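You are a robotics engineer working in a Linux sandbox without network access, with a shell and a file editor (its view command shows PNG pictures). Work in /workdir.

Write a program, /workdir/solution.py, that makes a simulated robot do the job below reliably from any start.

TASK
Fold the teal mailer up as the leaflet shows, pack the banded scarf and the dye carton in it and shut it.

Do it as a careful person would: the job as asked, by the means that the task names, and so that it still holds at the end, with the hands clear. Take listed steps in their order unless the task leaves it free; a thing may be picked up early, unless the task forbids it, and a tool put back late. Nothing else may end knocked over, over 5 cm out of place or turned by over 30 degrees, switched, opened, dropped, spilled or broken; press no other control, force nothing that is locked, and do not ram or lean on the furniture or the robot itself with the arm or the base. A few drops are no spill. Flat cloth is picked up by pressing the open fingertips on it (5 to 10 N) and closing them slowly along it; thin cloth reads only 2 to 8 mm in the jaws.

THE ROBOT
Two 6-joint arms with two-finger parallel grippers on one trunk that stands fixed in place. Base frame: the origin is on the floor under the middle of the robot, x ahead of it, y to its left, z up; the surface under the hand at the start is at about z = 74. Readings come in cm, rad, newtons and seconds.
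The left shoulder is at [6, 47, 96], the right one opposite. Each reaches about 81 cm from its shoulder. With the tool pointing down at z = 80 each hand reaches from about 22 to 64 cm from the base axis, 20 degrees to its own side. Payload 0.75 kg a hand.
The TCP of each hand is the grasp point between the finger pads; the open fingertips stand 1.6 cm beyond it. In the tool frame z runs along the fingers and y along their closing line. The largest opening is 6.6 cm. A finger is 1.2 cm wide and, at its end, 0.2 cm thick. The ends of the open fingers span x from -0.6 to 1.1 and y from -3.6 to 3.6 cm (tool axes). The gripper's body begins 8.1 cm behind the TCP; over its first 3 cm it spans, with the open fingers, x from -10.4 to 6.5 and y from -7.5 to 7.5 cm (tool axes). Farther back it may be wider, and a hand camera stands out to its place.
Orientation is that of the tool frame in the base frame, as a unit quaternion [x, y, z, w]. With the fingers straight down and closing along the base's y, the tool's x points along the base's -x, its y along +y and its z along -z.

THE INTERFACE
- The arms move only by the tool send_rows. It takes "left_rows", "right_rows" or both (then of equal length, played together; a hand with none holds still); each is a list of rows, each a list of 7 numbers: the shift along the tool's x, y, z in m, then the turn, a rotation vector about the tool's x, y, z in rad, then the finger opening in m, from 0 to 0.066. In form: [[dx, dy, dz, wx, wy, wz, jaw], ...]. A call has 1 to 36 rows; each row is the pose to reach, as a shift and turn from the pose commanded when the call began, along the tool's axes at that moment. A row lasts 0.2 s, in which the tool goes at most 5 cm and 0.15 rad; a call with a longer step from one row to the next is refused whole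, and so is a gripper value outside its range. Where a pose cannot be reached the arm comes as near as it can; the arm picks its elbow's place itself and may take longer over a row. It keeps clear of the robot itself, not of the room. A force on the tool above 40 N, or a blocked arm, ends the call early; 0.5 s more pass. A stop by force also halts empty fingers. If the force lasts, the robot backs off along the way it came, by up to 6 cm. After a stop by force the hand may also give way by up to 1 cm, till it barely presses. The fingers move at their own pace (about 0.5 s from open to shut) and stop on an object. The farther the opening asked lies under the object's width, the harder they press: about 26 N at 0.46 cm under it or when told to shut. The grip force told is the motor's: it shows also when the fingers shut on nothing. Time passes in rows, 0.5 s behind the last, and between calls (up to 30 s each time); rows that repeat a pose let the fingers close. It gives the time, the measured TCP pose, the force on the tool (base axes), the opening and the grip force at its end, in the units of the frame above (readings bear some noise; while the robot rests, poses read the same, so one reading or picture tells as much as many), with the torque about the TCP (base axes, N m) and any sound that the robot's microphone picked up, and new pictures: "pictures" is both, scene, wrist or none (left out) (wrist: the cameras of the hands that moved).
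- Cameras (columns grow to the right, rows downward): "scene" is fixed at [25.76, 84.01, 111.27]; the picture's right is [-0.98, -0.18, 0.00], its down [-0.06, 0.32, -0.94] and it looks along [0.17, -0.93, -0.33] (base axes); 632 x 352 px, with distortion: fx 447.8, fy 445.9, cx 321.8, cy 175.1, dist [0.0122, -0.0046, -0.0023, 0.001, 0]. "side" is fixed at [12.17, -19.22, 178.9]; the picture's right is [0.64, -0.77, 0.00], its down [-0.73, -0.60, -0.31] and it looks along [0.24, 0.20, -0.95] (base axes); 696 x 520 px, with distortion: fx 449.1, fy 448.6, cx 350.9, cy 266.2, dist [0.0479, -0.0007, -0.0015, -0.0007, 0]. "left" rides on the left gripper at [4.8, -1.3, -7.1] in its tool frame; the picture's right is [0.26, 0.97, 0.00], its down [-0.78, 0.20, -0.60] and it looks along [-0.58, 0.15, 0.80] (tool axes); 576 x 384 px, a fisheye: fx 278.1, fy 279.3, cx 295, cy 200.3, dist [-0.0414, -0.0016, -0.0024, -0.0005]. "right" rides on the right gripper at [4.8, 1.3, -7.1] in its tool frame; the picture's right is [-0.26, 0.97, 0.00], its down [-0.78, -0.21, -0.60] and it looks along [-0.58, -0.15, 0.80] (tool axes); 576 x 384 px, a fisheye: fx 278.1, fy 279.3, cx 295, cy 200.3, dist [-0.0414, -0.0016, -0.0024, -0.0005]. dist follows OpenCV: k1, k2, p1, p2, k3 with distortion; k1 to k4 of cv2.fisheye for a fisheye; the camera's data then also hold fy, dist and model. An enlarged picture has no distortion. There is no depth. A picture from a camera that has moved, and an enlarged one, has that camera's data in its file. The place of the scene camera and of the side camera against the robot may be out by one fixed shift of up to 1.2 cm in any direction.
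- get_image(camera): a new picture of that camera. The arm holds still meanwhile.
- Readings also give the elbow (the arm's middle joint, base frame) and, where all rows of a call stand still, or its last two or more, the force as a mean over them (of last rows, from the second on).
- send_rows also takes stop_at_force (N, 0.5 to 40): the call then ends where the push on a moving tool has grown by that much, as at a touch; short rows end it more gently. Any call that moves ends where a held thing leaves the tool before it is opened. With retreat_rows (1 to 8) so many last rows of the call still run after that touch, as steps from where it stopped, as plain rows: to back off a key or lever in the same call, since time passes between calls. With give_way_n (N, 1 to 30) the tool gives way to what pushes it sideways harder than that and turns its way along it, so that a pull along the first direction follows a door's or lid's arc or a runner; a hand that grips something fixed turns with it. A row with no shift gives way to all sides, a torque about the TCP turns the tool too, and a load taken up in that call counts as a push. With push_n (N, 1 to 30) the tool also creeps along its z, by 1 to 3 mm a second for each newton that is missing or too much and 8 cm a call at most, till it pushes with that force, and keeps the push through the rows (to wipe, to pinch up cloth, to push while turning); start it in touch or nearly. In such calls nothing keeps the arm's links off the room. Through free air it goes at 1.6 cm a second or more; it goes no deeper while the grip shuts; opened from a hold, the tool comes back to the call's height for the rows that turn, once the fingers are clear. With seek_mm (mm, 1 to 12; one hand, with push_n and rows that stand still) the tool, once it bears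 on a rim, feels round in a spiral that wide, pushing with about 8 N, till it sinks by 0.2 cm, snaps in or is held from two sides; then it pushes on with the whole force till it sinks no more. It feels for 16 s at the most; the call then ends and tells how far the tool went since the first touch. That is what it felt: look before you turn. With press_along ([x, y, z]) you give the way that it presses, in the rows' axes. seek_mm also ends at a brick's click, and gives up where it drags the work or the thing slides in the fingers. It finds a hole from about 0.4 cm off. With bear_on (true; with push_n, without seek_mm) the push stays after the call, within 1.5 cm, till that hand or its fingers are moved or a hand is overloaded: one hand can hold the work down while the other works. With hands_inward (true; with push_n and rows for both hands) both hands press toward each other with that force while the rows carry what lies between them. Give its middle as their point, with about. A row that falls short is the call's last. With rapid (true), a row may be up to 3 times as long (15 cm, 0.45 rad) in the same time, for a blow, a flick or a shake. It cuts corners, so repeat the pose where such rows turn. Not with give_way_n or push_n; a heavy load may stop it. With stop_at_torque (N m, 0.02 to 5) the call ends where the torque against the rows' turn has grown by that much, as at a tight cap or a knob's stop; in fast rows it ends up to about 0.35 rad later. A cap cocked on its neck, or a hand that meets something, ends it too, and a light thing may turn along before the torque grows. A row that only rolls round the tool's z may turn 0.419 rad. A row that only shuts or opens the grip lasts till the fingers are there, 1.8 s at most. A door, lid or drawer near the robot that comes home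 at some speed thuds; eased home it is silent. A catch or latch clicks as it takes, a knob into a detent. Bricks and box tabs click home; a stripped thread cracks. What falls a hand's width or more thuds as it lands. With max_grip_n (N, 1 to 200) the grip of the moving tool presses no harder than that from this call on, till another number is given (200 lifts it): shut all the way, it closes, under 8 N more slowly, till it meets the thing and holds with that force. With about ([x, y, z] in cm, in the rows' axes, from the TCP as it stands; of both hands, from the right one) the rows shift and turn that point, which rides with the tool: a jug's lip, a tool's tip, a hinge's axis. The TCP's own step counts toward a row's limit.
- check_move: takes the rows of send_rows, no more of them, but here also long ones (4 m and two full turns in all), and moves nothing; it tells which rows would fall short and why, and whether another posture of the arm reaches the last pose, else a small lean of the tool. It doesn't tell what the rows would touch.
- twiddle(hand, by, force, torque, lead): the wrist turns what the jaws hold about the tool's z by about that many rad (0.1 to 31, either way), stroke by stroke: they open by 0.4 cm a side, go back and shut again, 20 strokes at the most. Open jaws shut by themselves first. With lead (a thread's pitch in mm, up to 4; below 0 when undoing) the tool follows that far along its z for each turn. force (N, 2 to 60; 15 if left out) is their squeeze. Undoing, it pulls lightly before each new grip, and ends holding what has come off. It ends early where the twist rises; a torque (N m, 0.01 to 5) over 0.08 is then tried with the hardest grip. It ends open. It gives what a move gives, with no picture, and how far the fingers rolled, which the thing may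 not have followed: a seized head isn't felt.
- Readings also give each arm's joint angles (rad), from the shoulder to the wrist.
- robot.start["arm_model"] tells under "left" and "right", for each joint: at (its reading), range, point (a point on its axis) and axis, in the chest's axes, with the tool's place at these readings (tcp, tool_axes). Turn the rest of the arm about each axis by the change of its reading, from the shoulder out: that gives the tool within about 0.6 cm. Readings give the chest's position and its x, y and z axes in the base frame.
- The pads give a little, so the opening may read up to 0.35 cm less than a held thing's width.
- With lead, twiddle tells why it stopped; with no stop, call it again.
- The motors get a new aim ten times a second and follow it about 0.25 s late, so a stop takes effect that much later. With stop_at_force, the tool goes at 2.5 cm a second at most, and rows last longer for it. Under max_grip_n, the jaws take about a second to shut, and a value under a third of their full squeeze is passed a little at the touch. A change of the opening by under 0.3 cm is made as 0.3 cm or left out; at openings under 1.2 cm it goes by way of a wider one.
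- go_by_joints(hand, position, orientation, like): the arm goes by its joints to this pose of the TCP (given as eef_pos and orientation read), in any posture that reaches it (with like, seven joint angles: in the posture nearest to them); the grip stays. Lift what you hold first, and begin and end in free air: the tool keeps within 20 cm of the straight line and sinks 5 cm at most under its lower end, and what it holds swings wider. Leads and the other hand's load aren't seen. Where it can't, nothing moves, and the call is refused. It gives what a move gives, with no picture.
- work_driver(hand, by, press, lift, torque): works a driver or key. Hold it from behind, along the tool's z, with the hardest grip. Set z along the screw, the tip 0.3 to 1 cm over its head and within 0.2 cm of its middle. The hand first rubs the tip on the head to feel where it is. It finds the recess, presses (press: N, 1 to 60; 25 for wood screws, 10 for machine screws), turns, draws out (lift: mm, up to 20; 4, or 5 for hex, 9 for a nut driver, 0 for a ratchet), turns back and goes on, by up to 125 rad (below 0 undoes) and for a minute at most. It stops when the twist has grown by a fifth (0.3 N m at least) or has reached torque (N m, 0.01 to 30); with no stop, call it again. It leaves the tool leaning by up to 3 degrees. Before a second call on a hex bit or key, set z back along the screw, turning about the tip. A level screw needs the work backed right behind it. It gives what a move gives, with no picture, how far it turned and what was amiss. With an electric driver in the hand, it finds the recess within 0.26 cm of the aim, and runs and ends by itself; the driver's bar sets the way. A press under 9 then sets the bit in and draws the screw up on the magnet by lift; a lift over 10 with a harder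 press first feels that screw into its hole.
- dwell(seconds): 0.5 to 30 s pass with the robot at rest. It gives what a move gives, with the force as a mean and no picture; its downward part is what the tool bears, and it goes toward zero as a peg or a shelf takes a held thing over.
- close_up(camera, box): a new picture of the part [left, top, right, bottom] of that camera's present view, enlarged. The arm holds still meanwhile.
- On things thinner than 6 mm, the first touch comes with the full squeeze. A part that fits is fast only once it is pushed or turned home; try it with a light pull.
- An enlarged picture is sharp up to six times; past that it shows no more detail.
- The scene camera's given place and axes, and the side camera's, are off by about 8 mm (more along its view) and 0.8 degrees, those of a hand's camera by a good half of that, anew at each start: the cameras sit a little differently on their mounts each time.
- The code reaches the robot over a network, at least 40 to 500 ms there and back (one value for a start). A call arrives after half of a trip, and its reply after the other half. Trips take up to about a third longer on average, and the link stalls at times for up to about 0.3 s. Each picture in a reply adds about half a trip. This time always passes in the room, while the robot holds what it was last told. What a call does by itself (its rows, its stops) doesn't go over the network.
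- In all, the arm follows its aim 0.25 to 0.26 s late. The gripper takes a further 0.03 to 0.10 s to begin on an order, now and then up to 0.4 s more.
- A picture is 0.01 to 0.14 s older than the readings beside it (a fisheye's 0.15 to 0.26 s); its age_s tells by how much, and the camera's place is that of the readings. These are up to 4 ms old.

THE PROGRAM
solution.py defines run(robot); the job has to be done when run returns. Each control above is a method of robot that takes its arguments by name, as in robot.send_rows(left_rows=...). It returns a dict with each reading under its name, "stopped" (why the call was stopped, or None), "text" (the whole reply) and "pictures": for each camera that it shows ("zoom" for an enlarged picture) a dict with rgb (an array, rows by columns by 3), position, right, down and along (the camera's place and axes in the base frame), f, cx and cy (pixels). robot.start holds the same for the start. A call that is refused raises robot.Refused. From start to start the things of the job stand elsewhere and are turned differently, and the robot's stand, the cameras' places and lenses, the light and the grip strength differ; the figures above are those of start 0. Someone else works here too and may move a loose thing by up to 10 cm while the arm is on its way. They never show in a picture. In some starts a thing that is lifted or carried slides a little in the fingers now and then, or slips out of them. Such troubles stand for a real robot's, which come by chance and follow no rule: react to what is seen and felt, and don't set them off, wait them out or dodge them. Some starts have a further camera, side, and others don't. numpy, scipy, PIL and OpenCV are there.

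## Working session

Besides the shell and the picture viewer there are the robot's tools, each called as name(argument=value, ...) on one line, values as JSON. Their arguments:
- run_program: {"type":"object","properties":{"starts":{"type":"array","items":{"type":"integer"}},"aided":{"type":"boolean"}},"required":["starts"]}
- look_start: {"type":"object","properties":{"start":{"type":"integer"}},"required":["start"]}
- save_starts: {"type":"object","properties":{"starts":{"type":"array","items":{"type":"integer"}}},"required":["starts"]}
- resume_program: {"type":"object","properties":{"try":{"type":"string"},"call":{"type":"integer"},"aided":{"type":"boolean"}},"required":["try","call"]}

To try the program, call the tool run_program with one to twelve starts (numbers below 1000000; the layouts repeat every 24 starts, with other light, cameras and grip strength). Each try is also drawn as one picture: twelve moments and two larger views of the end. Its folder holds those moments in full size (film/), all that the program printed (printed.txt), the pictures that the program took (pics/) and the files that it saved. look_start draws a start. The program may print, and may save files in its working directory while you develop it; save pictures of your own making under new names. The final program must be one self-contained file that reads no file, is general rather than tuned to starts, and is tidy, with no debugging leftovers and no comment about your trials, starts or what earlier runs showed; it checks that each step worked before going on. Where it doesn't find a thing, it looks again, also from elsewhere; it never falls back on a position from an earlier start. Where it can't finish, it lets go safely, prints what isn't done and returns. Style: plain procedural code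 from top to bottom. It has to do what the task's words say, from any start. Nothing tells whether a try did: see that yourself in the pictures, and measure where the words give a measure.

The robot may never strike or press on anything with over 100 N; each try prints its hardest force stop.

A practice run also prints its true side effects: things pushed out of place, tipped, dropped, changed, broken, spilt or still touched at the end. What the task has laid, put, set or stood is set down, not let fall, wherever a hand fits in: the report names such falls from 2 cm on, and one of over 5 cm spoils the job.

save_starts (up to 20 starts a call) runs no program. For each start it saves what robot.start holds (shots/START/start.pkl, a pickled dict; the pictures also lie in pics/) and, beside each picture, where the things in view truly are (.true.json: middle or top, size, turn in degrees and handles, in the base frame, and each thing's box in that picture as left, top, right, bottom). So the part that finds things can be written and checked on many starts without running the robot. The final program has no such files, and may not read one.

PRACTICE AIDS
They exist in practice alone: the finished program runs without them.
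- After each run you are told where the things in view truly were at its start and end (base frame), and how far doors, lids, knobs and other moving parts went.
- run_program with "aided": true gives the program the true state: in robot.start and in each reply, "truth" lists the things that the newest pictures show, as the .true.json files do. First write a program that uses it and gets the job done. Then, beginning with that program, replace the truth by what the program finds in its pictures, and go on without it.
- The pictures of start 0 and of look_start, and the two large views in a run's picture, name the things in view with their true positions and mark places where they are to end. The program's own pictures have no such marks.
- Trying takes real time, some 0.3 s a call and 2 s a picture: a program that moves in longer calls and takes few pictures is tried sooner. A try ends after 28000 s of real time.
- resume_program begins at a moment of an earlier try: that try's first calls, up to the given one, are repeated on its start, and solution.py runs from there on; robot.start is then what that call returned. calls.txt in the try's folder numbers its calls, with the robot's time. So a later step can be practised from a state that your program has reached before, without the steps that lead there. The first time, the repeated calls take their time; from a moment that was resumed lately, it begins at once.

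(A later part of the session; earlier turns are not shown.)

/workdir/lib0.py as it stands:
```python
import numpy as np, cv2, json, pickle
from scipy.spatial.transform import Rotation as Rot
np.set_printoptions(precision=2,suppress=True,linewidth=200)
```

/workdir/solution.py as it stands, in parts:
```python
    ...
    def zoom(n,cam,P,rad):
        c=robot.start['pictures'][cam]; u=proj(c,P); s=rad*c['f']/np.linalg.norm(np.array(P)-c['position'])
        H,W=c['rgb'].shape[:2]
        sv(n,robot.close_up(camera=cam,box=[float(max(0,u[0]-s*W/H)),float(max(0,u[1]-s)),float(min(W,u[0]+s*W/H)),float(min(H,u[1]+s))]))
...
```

run_program(starts=[17])

```text
start 17: the program ran to its end; ended at 35 s after 32 calls; force stops 0; side effects: none; picture: runs/004_start17/film.png
truly, at the start (base frame, cm): teal mailer middle [39.4, 9.3, 74.1], turned -61.0 degrees; banded scarf middle [52.4, -25.6, 75.8], turned 3.0 degrees; teal mailer inside top [39.8, 9.5, 74.3], turned -61.0 degrees; dye carton middle [52.2, -35.6, 75.8], turned -6.0 degrees; teal mailer front wall middle [31.7, 5.1, 74.1], turned to 0.0 degrees (shut 90.0, open 0.0); teal mailer left front ear middle [26.3, 15.2, 74.1], turned to -0.0 degrees (shut 90.0, open 0.0); teal mailer left outer wall middle [33.4, 20.3, 74.1], turned to -0.0 degrees (shut 90.0, open 0.0); teal mailer right front ear middle [37.4, -5.0, 74.1], turned to -0.0 degrees (shut 90.0, open 0.0); teal mailer right inner wall middle [48.8, -7.7, 74.1], turned to 0.0 degrees (shut 90.0, open 0.0); teal mailer left wall top middle [31.8, 23.3, 74.1], turned to 0.0 degrees (shut 90.0, open 0.0); teal mailer back wall middle [47.2, 13.5, 74.1], turned to -0.0 degrees (shut 90.0, open 0.0); teal mailer right wall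 top middle [47.1, -4.7, 74.1], turned to 0.0 degrees (shut 90.0, open 0.0); teal mailer left back ear middle [41.5, 23.5, 74.1], turned to 0.0 degrees (shut 90.0, open 0.0); teal mailer right outer wall middle [45.4, -1.7, 74.1], turned to -0.0 degrees (shut 90.0, open 0.0); teal mailer left inner wall middle [30.1, 26.3, 74.1], turned to 0.0 degrees (shut 90.0, open 0.0); goods board middle [52.3, -30.6, 74.4], turned -1.0 degrees
truly, at the end (base frame, cm): teal mailer middle [39.4, 9.3, 74.1], turned -61.0 degrees; banded scarf middle [52.4, -25.6, 75.8], turned 3.0 degrees; teal mailer inside top [39.8, 9.5, 74.3], turned -61.0 degrees; dye carton middle [52.2, -35.6, 75.8], turned -6.0 degrees; teal mailer left lid wing middle [49.7, 26.9, 74.1], turned to 0.0 degrees (shut 90.0, open 0.0); teal mailer left back ear middle [41.5, 23.5, 74.1], turned to 0.0 degrees (shut 90.0, open 0.0); teal mailer left inner wall middle [30.1, 26.3, 74.1], turned to 0.0 degrees (shut 90.0, open 0.0); teal mailer left wall top middle [31.8, 23.3, 74.1], turned to 0.0 degrees (shut 90.0, open 0.0); teal mailer left outer wall middle [33.4, 20.3, 74.1], turned to -0.0 degrees (shut 90.0, open 0.0); teal mailer lid middle [54.7, 17.7, 74.1], turned to -0.0 degrees (shut 90.0, open 0.0); teal mailer back wall middle [47.2, 13.5, 74.1], turned to -0.0 degrees (shut 90.0, open 0.0); teal mailer left front ear middle [26.3, 15.2, 74.1], turned to -0.0 degrees (shut 90.0, open 0.0); teal mailer tuck flap middle [62.0, 21.6, 74.1], turned to -0.0 degrees (shut 90.0, open 0.0); teal mailer front wall middle [31.7, 5.1, 74.1], turned to 0.0 degrees (shut 90.0, open 0.0); teal mailer right lid wing middle [59.8, 8.5, 74.1], turned to 0.0 degrees (shut 90.0, open 0.0); teal mailer right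 back ear middle [52.6, 3.4, 74.1], turned to 0.0 degrees (shut 90.0, open 0.0)
truly, parts that move: teal mailer front wall turns from 90 (shut) to 0 (open) degrees: 0 at the start, 0 to 0 on the way, 0 at the end; teal mailer left front ear turns from 90 (shut) to 0 (open) degrees: -0 at the start, -0 to -0 on the way, -0 at the end; teal mailer left outer wall turns from 90 (shut) to 0 (open) degrees: -0 at the start, -0 to -0 on the way, -0 at the end; teal mailer right front ear turns from 90 (shut) to 0 (open) degrees: -0 at the start, -0 to -0 on the way, -0 at the end; teal mailer right inner wall turns from 90 (shut) to 0 (open) degrees: 0 at the start, 0 to 0 on the way, 0 at the end; teal mailer left wall top turns from 90 (shut) to 0 (open) degrees: 0 at the start, 0 to 0 on the way, 0 at the end; teal mailer back wall turns from 90 (shut) to 0 (open) degrees: -0 at the start, -0 to -0 on the way, -0 at the end; teal mailer right wall top turns from 90 (shut) to 0 (open) degrees: 0 at the start, 0 to 0 on the way, 0 at the end
ientation', 'left_force', 'left_wrist_torque', 'left_grip_width', 'left_finger_force', 'left_joint angles', 'left_elbow', 'right_eef_pos', 'right_orientation', 'right_force', 'right_wrist_torque', 'right_grip_width', 'right_finger_force', 'right_joint angles', 'right_elbow', "left joints allow a turn about the tool's z of", 'chest position', 'chest axes', 'stopped in row 4 (left hand)', 'pictures'])
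clock: 33.4
left_eef_pos: [40.42, 39.5, 75.65]
left_orientation: [0.001, 1.0, -0.008, 0.006]
left_force: [0.6, -0.3, 2.4]
left_mean force: [0.83, -0.36, 2.85]
left_wrist_torque: [0.06, 0.03, -0.07]
left_grip_width: 0.0
left_finger_force: 25.8
left_joint angles: [0.208, 0.443, 0.0, 2.108, 0.023, 0.576, 0.187]
left_elbow: [23.9, 43.19, 120.5]
right_eef_pos: [25.05, -55.16, 104.76]
right_orientation: [0.001, 1.0, 0.005, -0.005]
right_force: [-0.8, -0.7, -1.3]
right_mean force: [-0.08, -1.11, -0.34]
right_wrist_torque: [0.08, 0.02, 0.07]
right_grip_width: 6.6
right_finger_force: 0.1
right_joint angles: [-0.41, -0.494, 0.0, 2.082, 0.005, 1.569, -0.41]
right_elbow: [-2.19, -43.4, 125.2]
left joints allow a turn about the tool's z of: [3.142, -2.793]
chest position: [0.01, 0.01, 95.99]
chest axes: [[1.0, 0.0, 0.0001], [0.0, 1.0, 0.0], [-0.0001, 0.0, 1.0]]
clock: 34.6
left_eef_pos: [40.13, 39.57, 76.88]
left_orientation: [0.001, 1.0, -0.006, -0.001]
left_force: [6.8, -2.6, -8.9]
left_mean force: [7.62, -2.31, -7.93]
left_wrist_torque: [0.01, -0.29, -0.02]
left_grip_width: 0.0
left_finger_force: 25.6
left_joint angles: [0.208, 0.408, 0.0, 2.108, 0.023, 0.625, 0.187]
left_elbow: [22.99, 43.39, 121.2]
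right_eef_pos: [25.06, -55.16, 104.76]
right_orientation: [0.0, 1.0, 0.005, -0.005]
right_force: [0.3, -0.8, 0.4]
right_mean force: [-0.14, -0.96, -0.09]
right_wrist_torque: [0.09, -0.05, 0.04]
right_grip_width: 6.6
right_finger_force: 0.0
right_joint angles: [-0.41, -0.494, 0.0, 2.08, 0.005, 1.569, -0.41]
right_elbow: [-2.19, -43.4, 125.2]
left joints allow a turn about the tool's z of: [3.142, -2.793]
chest position: [0.02, 0.01, 95.99]
chest axes: [[1.0, 0.0, 0.0], [0.0, 1.0, 0.0], [0.0, 0.0, 1.0]]
{'stopped': None, 'text': 'left hand would fall short: row 1 (row 1: joint 5 at its end (1 is at the shoulder); short by 34.8 cm and 0.0 rad; no clear posture reaches the last pose from here)', 'left hand would fall short': 'row 1 (row 1: joint 5 at its end (1 is at the shoulder); short by 34.8 cm and 0.0 rad; no clear posture reaches the last pose from here)', 'pictures': {}}
```

```bash
cd /workdir/runs/004_start17; grep -E "^(left|right) to|stopped in" printed.txt | cut -c1-400; python3 -c "
import cv2,numpy as np
a=[cv2.imread(f'g{i}{t}.png') for i in range(4) for t in ('','t')]
print([x.shape for x in a])
cv2.imwrite('/workdir/pics/grip.png',np.vstack([np.hstack(a[2*i:2*i+2]) for i in range(4)]))
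"
```

```text
left to [ 25.  60. 105.] got [ 24.85  59.36 104.73] rot err [-1.38  0.   -0.23] F [-5.9, -3.9, -5.2] None rows 13 wall 2.82
right to [ 25. -55. 105.] got [ 25.24 -55.11 104.62] rot err [0.92 0.35 0.22] F [6.8, -1.6, -1.0] None rows 10 wall 2.69
left to [40. 35. 88.] got [39.51 35.24 88.25] rot err [-0.8   0.23  0.11] F [-9.1, 3.0, 1.3] None rows 9 wall 2.61
left to [40. 35. 88.] got [39.85 34.96 88.24] rot err [-0.89 -0.08 -0.49] F [-6.3, 2.0, 0.6] None rows 12 wall 2.95
left to [40. 35. 88.] got [39.82 34.88 88.3 ] rot err [-0.81  0.    0.08] F [-8.5, 4.6, -0.9] None rows 1 wall 1.51
left to [40. 35. 88.] got [39.98 34.84 88.25] rot err [-0.73 -0.24  0.49] F [-0.3, 1.0, 3.0] None rows 23 wall 6.5
left to [40. 40. 88.] got [39.88 39.62 87.26] rot err [-0.57  1.26 -0.46] F [11.0, -3.6, -2.4] None rows 12 wall 4.17
left to [40. 40. 70.] got [40.42 39.5  75.64] rot err [-0.8  -0.69 -0.11] F [0.4, 0.9, 4.3] stopped in row 4 (left hand): the force on the tool changed by as much as was asked; the commanded pose now lies on the row's line, as far along as the tool got rows 5 wall 8.07
stopped in row 4 (left hand): the force on the tool changed by as much as was asked; the commanded pose now lies on the row's line, as far along as the tool got
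dict_keys(['stopped', 'text', 'clock', 'left_eef_pos', 'left_orientation', 'left_force', 'left_wrist_torque', 'left_grip_width', 'left_finger_force', 'left_joint angles', 'left_elbow', 'right_eef_pos', 'right_orientation', 'right_force', 'right_wrist_torque', 'right_grip_width', 'right_finger_force', 'right_joint angles', 'right_elbow', "left joints allow a turn about the tool's z of", 'chest posi
[(351, 632, 3), (351, 632, 3), (351, 632, 3), (351, 632, 3), (351, 632, 3), (351, 632, 3), (351, 632, 3), (351, 632, 3)]
```

View /workdir/pics/grip.png

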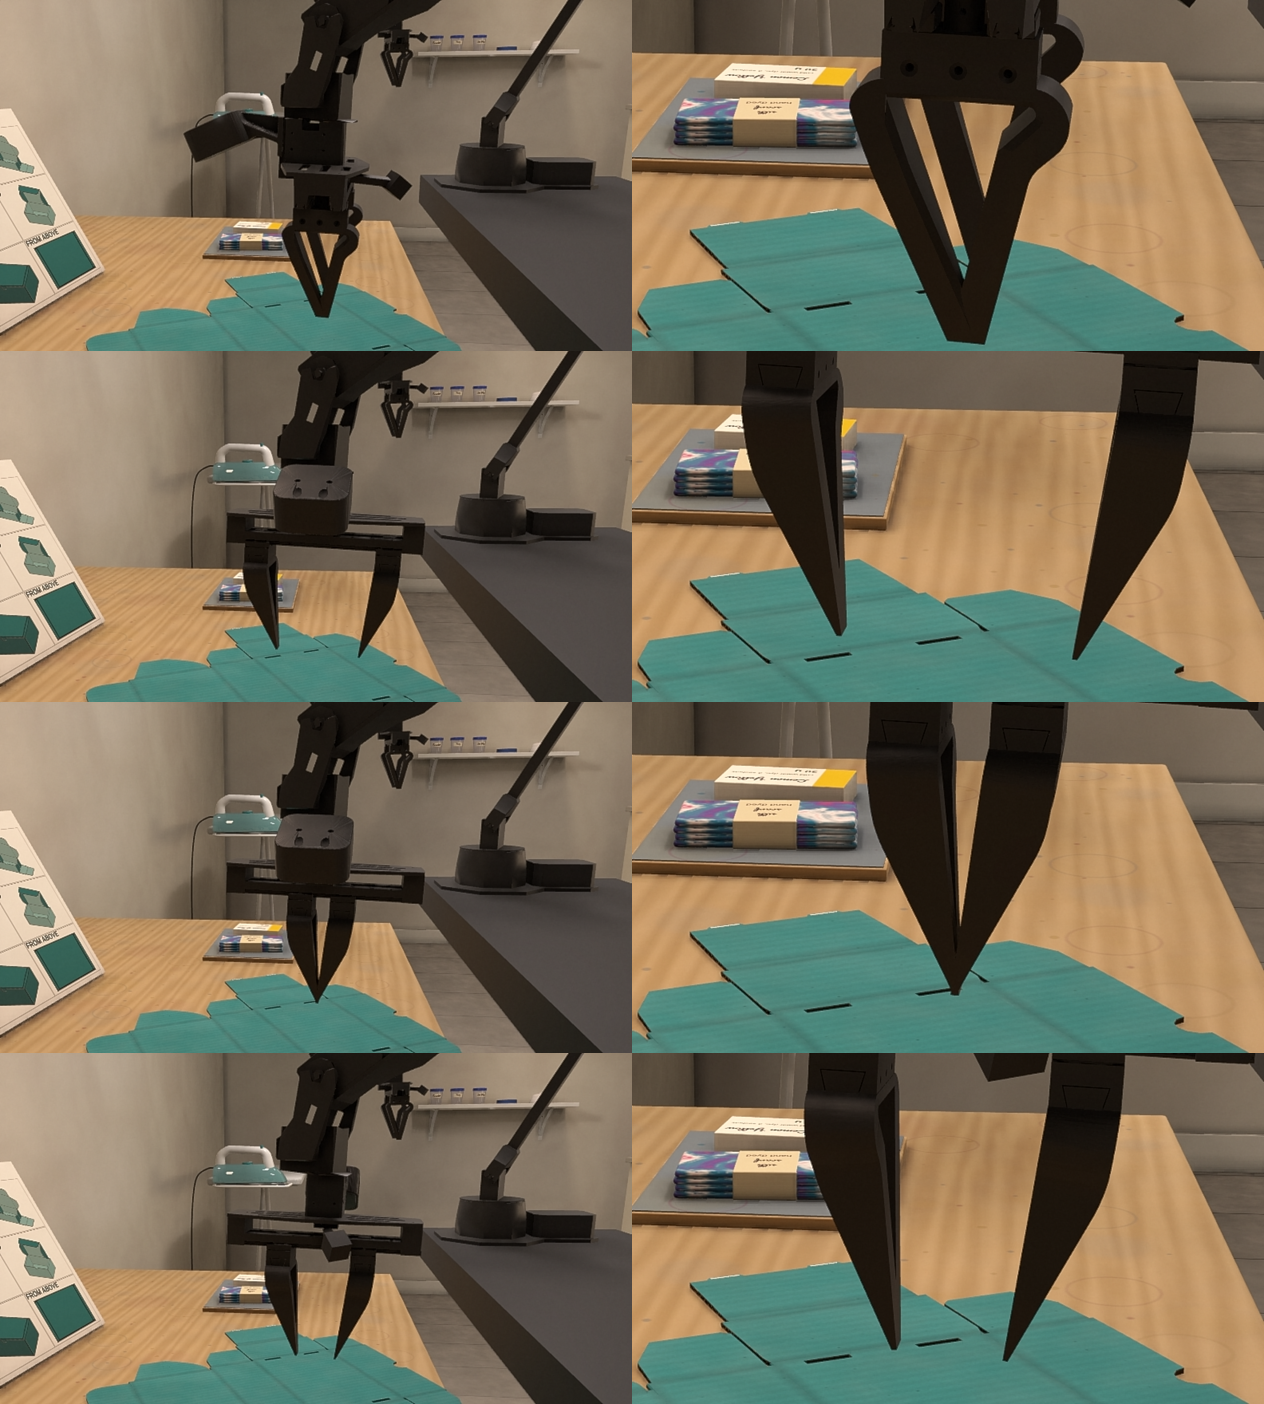

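```bash
cd /workdir; cat > rect0.py <<'E'
from lib0 import *
poses=pickle.load(open('poses.pkl','rb')); x,y,a=poses[17]
import glob
fs=sorted(glob.glob('runs/004_start17/pics/*zoom.json'))[:9]
S=30
xs=np.arange(-25,25,1/S); ys=np.arange(31,-14,-1/S)
X,Y=np.meshgrid(xs,ys)
P=np.stack([x+np.cos(a)*X-np.sin(a)*Y,y+np.sin(a)*X+np.cos(a)*Y,np.full_like(X,74.3)],-1)
out=None
for f in fs:
    c=json.load(open(f)); im=cv2.imread(f[:-4]+'png')
    d=P-np.array(c['position']); z=d@np.array(c['along'])
    u=(c['cx']+c['f']*(d@np.array(c['right']))/z).astype('f4'); v=(c['cy']+c['f']*(d@np.array(c['down']))/z).astype('f4')
    w=cv2.remap(im,u,v,cv2.INTER_CUBIC); ok=(u>2)&(v>2)&(u<im.shape[1]-3)&(v<im.shape[0]-3)
    if out is None: out=w
    else: out[ok]=w[ok]
cv2.imwrite('pics/rect0.png',out)
E
python3 rect0.py
```

```text
(no output)
```

View /workdir/pics/rect0.png

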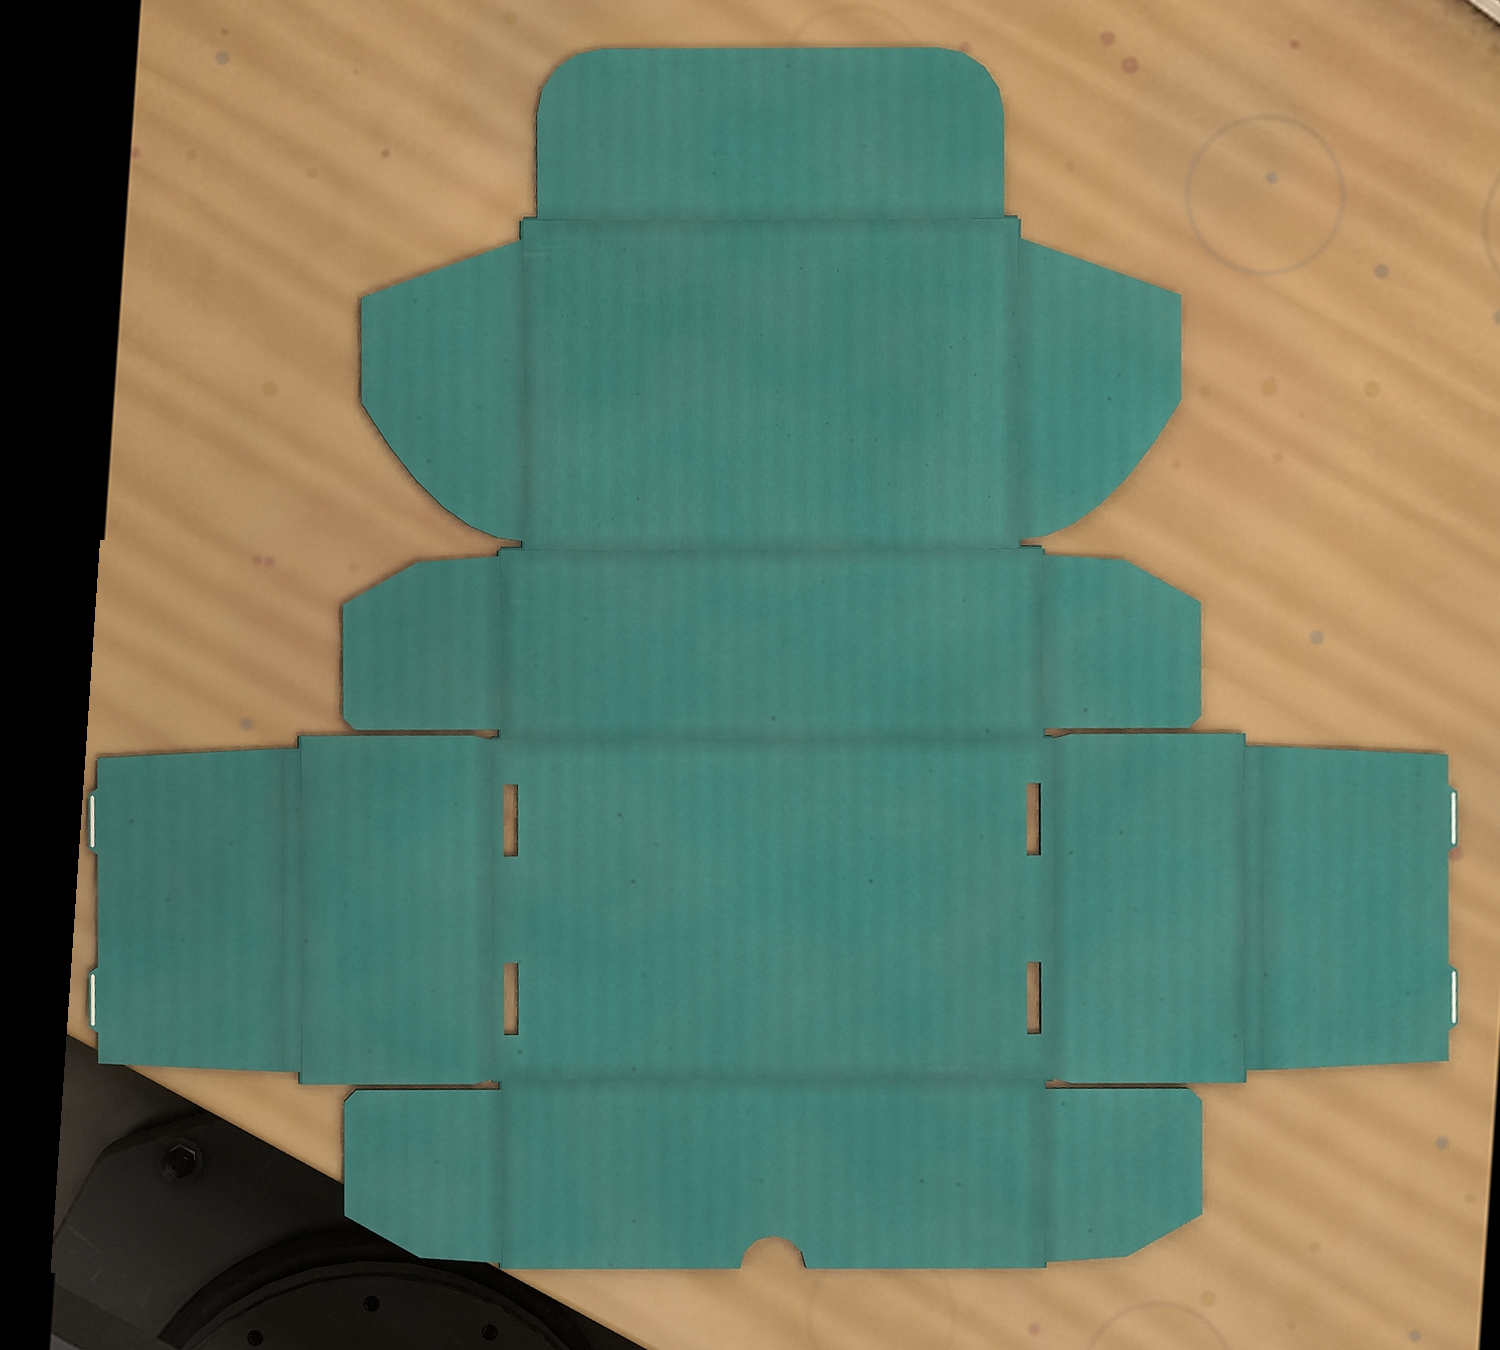

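```bash
cd /workdir; cat > kin.py <<'E'
import numpy as np
from scipy.spatial.transform import Rotation as Rot
JI=[0,1,3,4,5,6]
def rotm(v):
    a=np.linalg.norm(v)
    if a<1e-12: return np.eye(3)
    k=v/a; K=np.array([[0,-k[2],k[1]],[k[2],0,-k[0]],[-k[1],k[0],0]])
    return np.eye(3)+np.sin(a)*K+(1-np.cos(a))*K@K
def rotv(R): return Rot.from_matrix(R).as_rotvec()
class Arm:
    def __init__(s,start,h):
        m=start['arm_model'][h]
        s.q0=np.array(m['at'])[JI]; s.pt=np.array(m['point'])[JI]+[0,0,96.]; s.ax=np.array(m['axis'])[JI]; s.ax/=np.linalg.norm(s.ax,axis=1)[:,None]
        s.tcp=np.array(m['tcp'])+[0,0,96.]; s.R=Rot.from_matrix(np.array(m['tool_axes']).T).as_matrix(); s.rng=np.array(m['range'])[JI]
    def fk(s,q,jac=False):
        R=np.eye(3); t=np.zeros(3); A=[];P=[]
        for i in range(6):
            A.append(R@s.ax[i]); P.append(R@s.pt[i]+t)
            r=rotm(s.ax[i]*(q[i]-s.q0[i])); t=t+R@(s.pt[i]-r@s.pt[i]); R=R@r
        p=R@s.tcp+t; Rt=R@s.R
        if not jac: return p,Rt
        A=np.array(A);P=np.array(P)
        return p,Rt,np.vstack([np.cross(A,p-P).T,A.T]),P
    def ik(s,p,R,q):
        q=np.array(q,float)
        for k in range(50):
            p1,R1,J,_=s.fk(q,True); e=np.r_[p-p1,rotv(R@R1.T)*20]; J[3:]*=20
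            if np.linalg.norm(e)<1e-4: break
            d=np.linalg.solve(J.T@J+1e-2*np.eye(6),J.T@e); q+=d*min(1,0.3/np.abs(d).max())
        return q,np.linalg.norm(e)
E
cat > solution.py <<'E'
import numpy as np, cv2, time, pickle
from scipy.spatial.transform import Rotation as Rot
def run(robot):
    cmd={}; log=[]
    for h in ('left','right'):
        cmd[h]=[np.array(robot.start[h+'_eef_pos']),Rot.from_quat(robot.start[h+'_orientation']),6.6]
    def move(tg,v=3.0,w=0.1,hold=0,**kw):
        n=1; D={}
        for h,(p,R) in tg.items():
            p0,R0,j0=cmd[h]; p=np.array(p,float)
            d=R0.inv().apply(p-p0); rv=(R0.inv()*R).as_rotvec(); D[h]=(d,rv)
            n=int(max(n,np.ceil(np.linalg.norm(d)/v),np.ceil(np.linalg.norm(rv)/w)))
            cmd[h]=[p,R,j0]
        n=min(n,36-hold)
        r=robot.send_rows(**{h+'_rows':[list(d*min(k,n)/n/100)+list(rv*min(k,n)/n)+[0.066] for k in range(1,n+1+hold)] for h,(d,rv) in D.items()},**kw)
        log.append(({h:(cmd[h][0],cmd[h][1].as_matrix()) for h in cmd},{k:v for k,v in r.items() if k!='text'}))
        if r['stopped']: print(r['stopped'])
        return r
    D=Rot.from_quat([0,1,0,0]); rg=np.random.default_rng(0)
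    def ori(h,az,tilt,roll):
        return Rot.from_euler('z',az,degrees=True)*Rot.from_euler('y',-tilt,degrees=True)*Rot.from_euler('z',roll,degrees=True)*D
    move({'left':([35,30,100],ori('left',-50,0,0)),'right':([35,-25,100],ori('right',50,0,0))})
    for i in range(14):
        tg={}
        for h,s in (('left',1),('right',-1)):
            tg[h]=(np.array([rg.uniform(33,45),s*rg.uniform(13,22),rg.uniform(82,92)]),ori(h,-s*rg.uniform(50,110),rg.uniform(10,45),rg.uniform(-70,70)))
        move(tg,pictures='wrist')
        for k in range(3):
            for h in tg: tg[h]=(tg[h][0]+rg.normal(size=3)*[0.4,0.4,0.4][k],tg[h][1])
            move(tg,hold=[0,0,6][k])
    for ax in range(3):
        for st in [0.2]*10+[-0.2]*20+[0.2]*10:
            for h in tg: tg[h]=(tg[h][0]+np.eye(3)[ax]*st,tg[h][1])
            move(tg)
    pickle.dump((robot.start,log),open('log.pkl','wb'))
E
```

```text
(no output)
```

run_program(starts=[20])

```text
start 20: the program ran to its end; ended at 193 s after 177 calls; force stops 0; side effects: none; picture: runs/005_start20/film.png
truly, at the start (base frame, cm): teal mailer middle [34.5, 1.5, 74.1], turned -65.0 degrees; banded scarf middle [40.5, -34.2, 75.8], turned 97.0 degrees; teal mailer inside top [34.9, 1.6, 74.3], turned -65.0 degrees; dye carton middle [50.5, -33.7, 75.8], turned 88.0 degrees; goods board middle [45.5, -33.9, 74.4], turned 93.0 degrees; teal mailer right inner wall middle [42.8, -16.1, 74.1], turned to 0.0 degrees (shut 90.0, open 0.0); teal mailer right wall top middle [41.3, -13.0, 74.1], turned to 0.0 degrees (shut 90.0, open 0.0); teal mailer right front ear middle [31.6, -12.6, 74.1], turned to -0.0 degrees (shut 90.0, open 0.0); teal mailer right outer wall middle [39.8, -9.9, 74.1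], turned to -0.0 degrees (shut 90.0, open 0.0); teal mailer front wall middle [26.6, -2.3, 74.1], turned to 0.0 degrees (shut 90.0, open 0.0); teal mailer left front ear middle [21.8, 8.2, 74.1], turned to -0.0 degrees (shut 90.0, open 0.0); teal mailer left outer wall middle [29.2, 12.8, 74.1], turned to -0.0 degrees (shut 90.0, open 0.0); teal mailer left wall top middle [27.7, 15.9, 74.1], turned to 0.0 degrees (shut 90.0, open 0.0); teal mailer back wall middle [42.5, 5.2, 74.1], turned to -0.0 degrees (shut 90.0, open 0.0); teal mailer left back ear middle [37.5, 15.5, 74.1], turned to 0.0 degrees (shut 90.0, open 0.0); teal mailer left inner wall middle [26.3, 19.0, 74.1], turned to 0.0 degrees (shut 90.0, open 0.0)
truly, at the end (base frame, cm): teal mailer middle [34.5, 1.5, 74.1], turned -65.0 degrees; banded scarf middle [40.5, -34.2, 75.8], turned 97.0 degrees; teal mailer inside top [34.9, 1.6, 74.3], turned -65.0 degrees; dye carton middle [50.5, -33.7, 75.8], turned 88.0 degrees; teal mailer right wall top middle [41.3, -13.0, 74.1], turned to 0.0 degrees (shut 90.0, open 0.0); teal mailer right inner wall middle [42.8, -16.1, 74.1], turned to 0.0 degrees (shut 90.0, open 0.0); teal mailer left back ear middle [37.5, 15.5, 74.1], turned to 0.0 degrees (shut 90.0, open 0.0); teal mailer right outer wall middle [39.8, -9.9, 74.1], turned to -0.0 degrees (shut 90.0, open 0.0); teal mailer left wall top middle [27.7, 15.9, 74.1], turned to 0.0 degrees (shut 90.0, open 0.0); teal mailer left outer wall middle [29.2, 12.8, 74.1], turned to -0.0 degrees (shut 90.0, open 0.0); teal mailer right back ear middle [47.3, -5.3, 74.1], turned to 0.0 degrees (shut 90.0, open 0.0); teal mailer left inner wall middle [26.3, 19.0, 74.1], turned to 0.0 degrees (shut 90.0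, open 0.0); teal mailer left lid wing middle [45.9, 18.4, 74.1], turned to 0.0 degrees (shut 90.0, open 0.0); teal mailer right front ear middle [31.6, -12.6, 74.1], turned to -0.0 degrees (shut 90.0, open 0.0); teal mailer back wall middle [42.5, 5.2, 74.1], turned to -0.0 degrees (shut 90.0, open 0.0); teal mailer right lid wing middle [54.8, -0.6, 74.1], turned to 0.0 degrees (shut 90.0, open 0.0)
truly, parts that move: teal mailer right inner wall turns from 90 (shut) to 0 (open) degrees: 0 at the start, 0 to 0 on the way, 0 at the end; teal mailer right wall top turns from 90 (shut) to 0 (open) degrees: 0 at the start, 0 to 0 on the way, 0 at the end; teal mailer right front ear turns from 90 (shut) to 0 (open) degrees: -0 at the start, -0 to -0 on the way, -0 at the end; teal mailer right outer wall turns from 90 (shut) to 0 (open) degrees: -0 at the start, -0 to -0 on the way, -0 at the end; teal mailer front wall turns from 90 (shut) to 0 (open) degrees: 0 at the start, 0 to 0 on the way, 0 at the end; teal mailer left front ear turns from 90 (shut) to 0 (open) degrees: -0 at the start, -0 to -0 on the way, -0 at the end; teal mailer left outer wall turns from 90 (shut) to 0 (open) degrees: -0 at the start, -0 to -0 on the way, -0 at the end; teal mailer left wall top turns from 90 (shut) to 0 (open) degrees: 0 at the start, 0 to 0 on the way, 0 at the end
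```

```bash
cd /workdir; cat > an1.py <<'E'
from lib0 import *
from kin import *
import sys
start,log=pickle.load(open('runs/005_start20/log.pkl','rb'))
import matplotlib; matplotlib.use('Agg'); import matplotlib.pyplot as plt
fig,ax=plt.subplots(4,6,figsize=(20,12))
for hi,h in enumerate(('left','right')):
    A=Arm(start,h); Q=[];QC=[];T=[];E=[]
    for c,r in log:
        q=np.array(r[h+'_joint angles'])[JI]; p,R,J,_=A.fk(q,True)
        qc,e=A.ik(c[h][0],c[h][1],q)
        J=J.copy(); J[:3]/=100
        T.append(J.T@np.r_[r[h+'_force'],r[h+'_wrist_torque']]); Q.append(q);QC.append(qc); E.append(np.r_[p-r[h+'_eef_pos'],e])
    Q,QC,T,E=map(np.array,(Q,QC,T,E)); print(h,np.abs(E).max(0))
    for j in range(6):
        ax[hi*2,j].plot(np.diff(QC[:,j]).clip(-.05,.05),(QC-Q)[1:,j],'.')
        ax[hi*2+1,j].plot((QC-Q)[:,j],T[:,j],'.'); 
        print(j,np.polyfit((QC-Q)[:,j],T[:,j],1))
plt.tight_layout();plt.savefig('pics/an1.png',dpi=80)
E
python3 an1.py
```

```text
Traceback (most recent call last):
  File "/workdir/an1.py", line 5, in <module>
    import matplotlib; matplotlib.use('Agg'); import matplotlib.pyplot as plt
    ^^^^^^^^^^^^^^^^^
ModuleNotFoundError: No module named 'matplotlib'
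```

```bash
cd /workdir; pip list 2>/dev/null | head -40; which gcc g++ cc; cat >> lib0.py <<'E'
def plot(series,W=300,H=220,title=''):
    im=np.full((H,W,3),255,np.uint8)
    xs=np.concatenate([np.ravel(s[0]) for s in series]); ys=np.concatenate([np.ravel(s[1]) for s in series])
    x0,x1,y0,y1=np.nanmin(xs),np.nanmax(xs),np.nanmin(ys),np.nanmax(ys); x1+=1e-9;y1+=1e-9
    f=lambda x,y:(int(5+(x-x0)/(x1-x0)*(W-10)),int(H-18-(y-y0)/(y1-y0)*(H-40)))
    if y0<0<y1: cv2.line(im,f(x0,0),f(x1,0),(200,200,200))
    if x0<0<x1: cv2.line(im,f(0,y0),f(0,y1),(200,200,200))
    cols=[(200,0,0),(0,0,220),(0,150,0),(0,0,0),(200,0,200),(0,160,200)]
    for i,s in enumerate(series):
        pts=[f(x,y) for x,y in zip(s[0],s[1]) if np.isfinite(x+y)]
        for p in pts: cv2.circle(im,p,1,cols[i%6],-1)
        if len(s)>2: cv2.polylines(im,[np.array(pts)],False,cols[i%6])
    cv2.putText(im,f'{title} y {y0:.3g}..{y1:.3g}',(3,12),0,0.4,(0,0,0)); cv2.putText(im,f'x {x0:.3g}..{x1:.3g}',(3,H-4),0,0.4,(0,0,0)); cv2.rectangle(im,(0,0),(W-1,H-1),(0,0,0))
    return im
def grid(ims,n):
    ims=list(ims); H,W=ims[0].shape[:2]
    ims=[cv2.resize(i,(W,H),interpolation=cv2.INTER_AREA) if i.shape[:2]!=(H,W) else i for i in ims]
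    while len(ims)%n: ims.append(ims[0]*0)
    return np.vstack([np.hstack(ims[i:i+n]) for i in range(0,len(ims),n)])
E
cat > an1.py <<'E'
from lib0 import *
from kin import *
start,log=pickle.load(open('runs/005_start20/log.pkl','rb'))
ims=[]
for hi,h in enumerate(('left','right')):
    A=Arm(start,h); Q=[];QC=[];T=[];E=[]
    for c,r in log:
        q=np.array(r[h+'_joint angles'])[JI]; p,R,J,_=A.fk(q,True)
        qc,e=A.ik(c[h][0],c[h][1],q)
        J=J.copy(); J[:3]/=100
        T.append(J.T@np.r_[r[h+'_force'],r[h+'_wrist_torque']]); Q.append(q);QC.append(qc); E.append(np.r_[p-r[h+'_eef_pos'],e])
    Q,QC,T,E=map(np.array,(Q,QC,T,E)); print(h,np.abs(E).max(0))
    big=np.arange(1,57,4)
    ims+=[plot([(np.diff(QC[:,j]).clip(-.05,.05),(QC-Q)[1:,j]),(np.diff(QC[:,j]).clip(-.05,.05)[big-1],(QC-Q)[big,j])],250,190,'err/dq') for j in range(6)]
    ims+=[plot([((QC-Q)[:,j],T[:,j])],250,190,'tau/err') for j in range(6)]
    ims+=[plot([(QC[57:,j],Q[57:,j],1)],250,190,'q/qc') for j in range(6)]
    print([np.polyfit((QC-Q)[:,j],T[:,j],1) for j in range(6)])
cv2.imwrite('pics/an1.png',grid(ims,6))
E
python3 an1.py
```

```text
left [0.08 0.08 0.09 0.  ]
[array([-59.21,   0.03]), array([-51.22,   0.21]), array([-278.66,    0.2 ]), array([8.06, 0.11]), array([38.04,  0.11]), array([ 0.42, -0.01])]
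right [0.08 0.1  0.08 0.  ]
[array([-84.79,  -0.17]), array([-77.79,   0.11]), array([-248.38,    0.26]), array([ 3.98, -0.08]), array([-0.89, -0.05]), array([1.33, 0.  ])]which: no gcc in (/usr/local/sbin:/usr/local/bin:/usr/sbin:/usr/bin:/sbin:/bin)
which: no g++ in (/usr/local/sbin:/usr/local/bin:/usr/sbin:/usr/bin:/sbin:/bin)
which: no cc in (/usr/local/sbin:/usr/local/bin:/usr/sbin:/usr/bin:/sbin:/bin)
```

View /workdir/pics/an1.png

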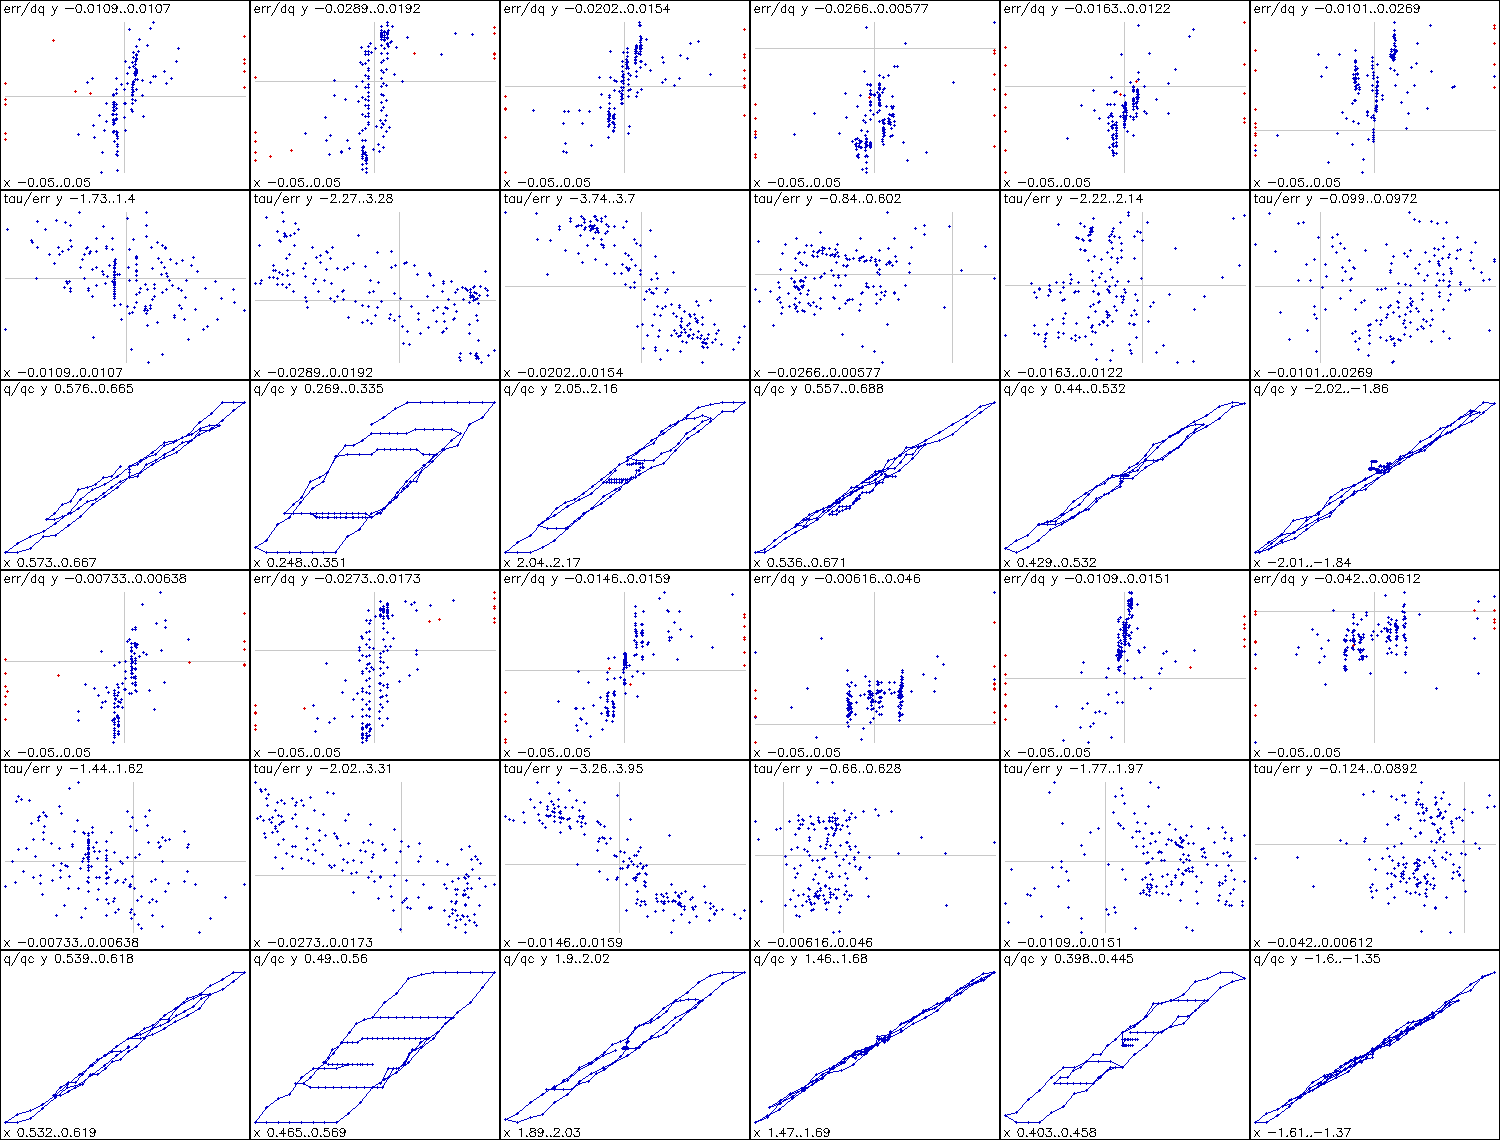

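```bash
cd /workdir; ls runs/005_start20/pics | grep png | tr '\n' ' '; python3 -c "
from lib0 import *
import glob
fs=sorted(glob.glob('runs/005_start20/pics/*.png'))[4:13]
cv2.imwrite('pics/t.png',grid([cv2.imread(f) for f in fs],3))"
```

```text
000_left.png 000_right.png 000_scene.png 000_side.png 002_left.png 002_right.png 007_left.png 007_right.png 012_left.png 012_right.png 017_left.png 017_right.png 022_left.png 022_right.png 027_left.png 027_right.png 032_left.png 032_right.png 037_left.png 037_right.png 042_left.png 042_right.png 047_left.png 047_right.png 052_left.png 052_right.png 057_left.png 057_right.png 062_left.png 062_right.png 067_left.png 067_right.png 
```

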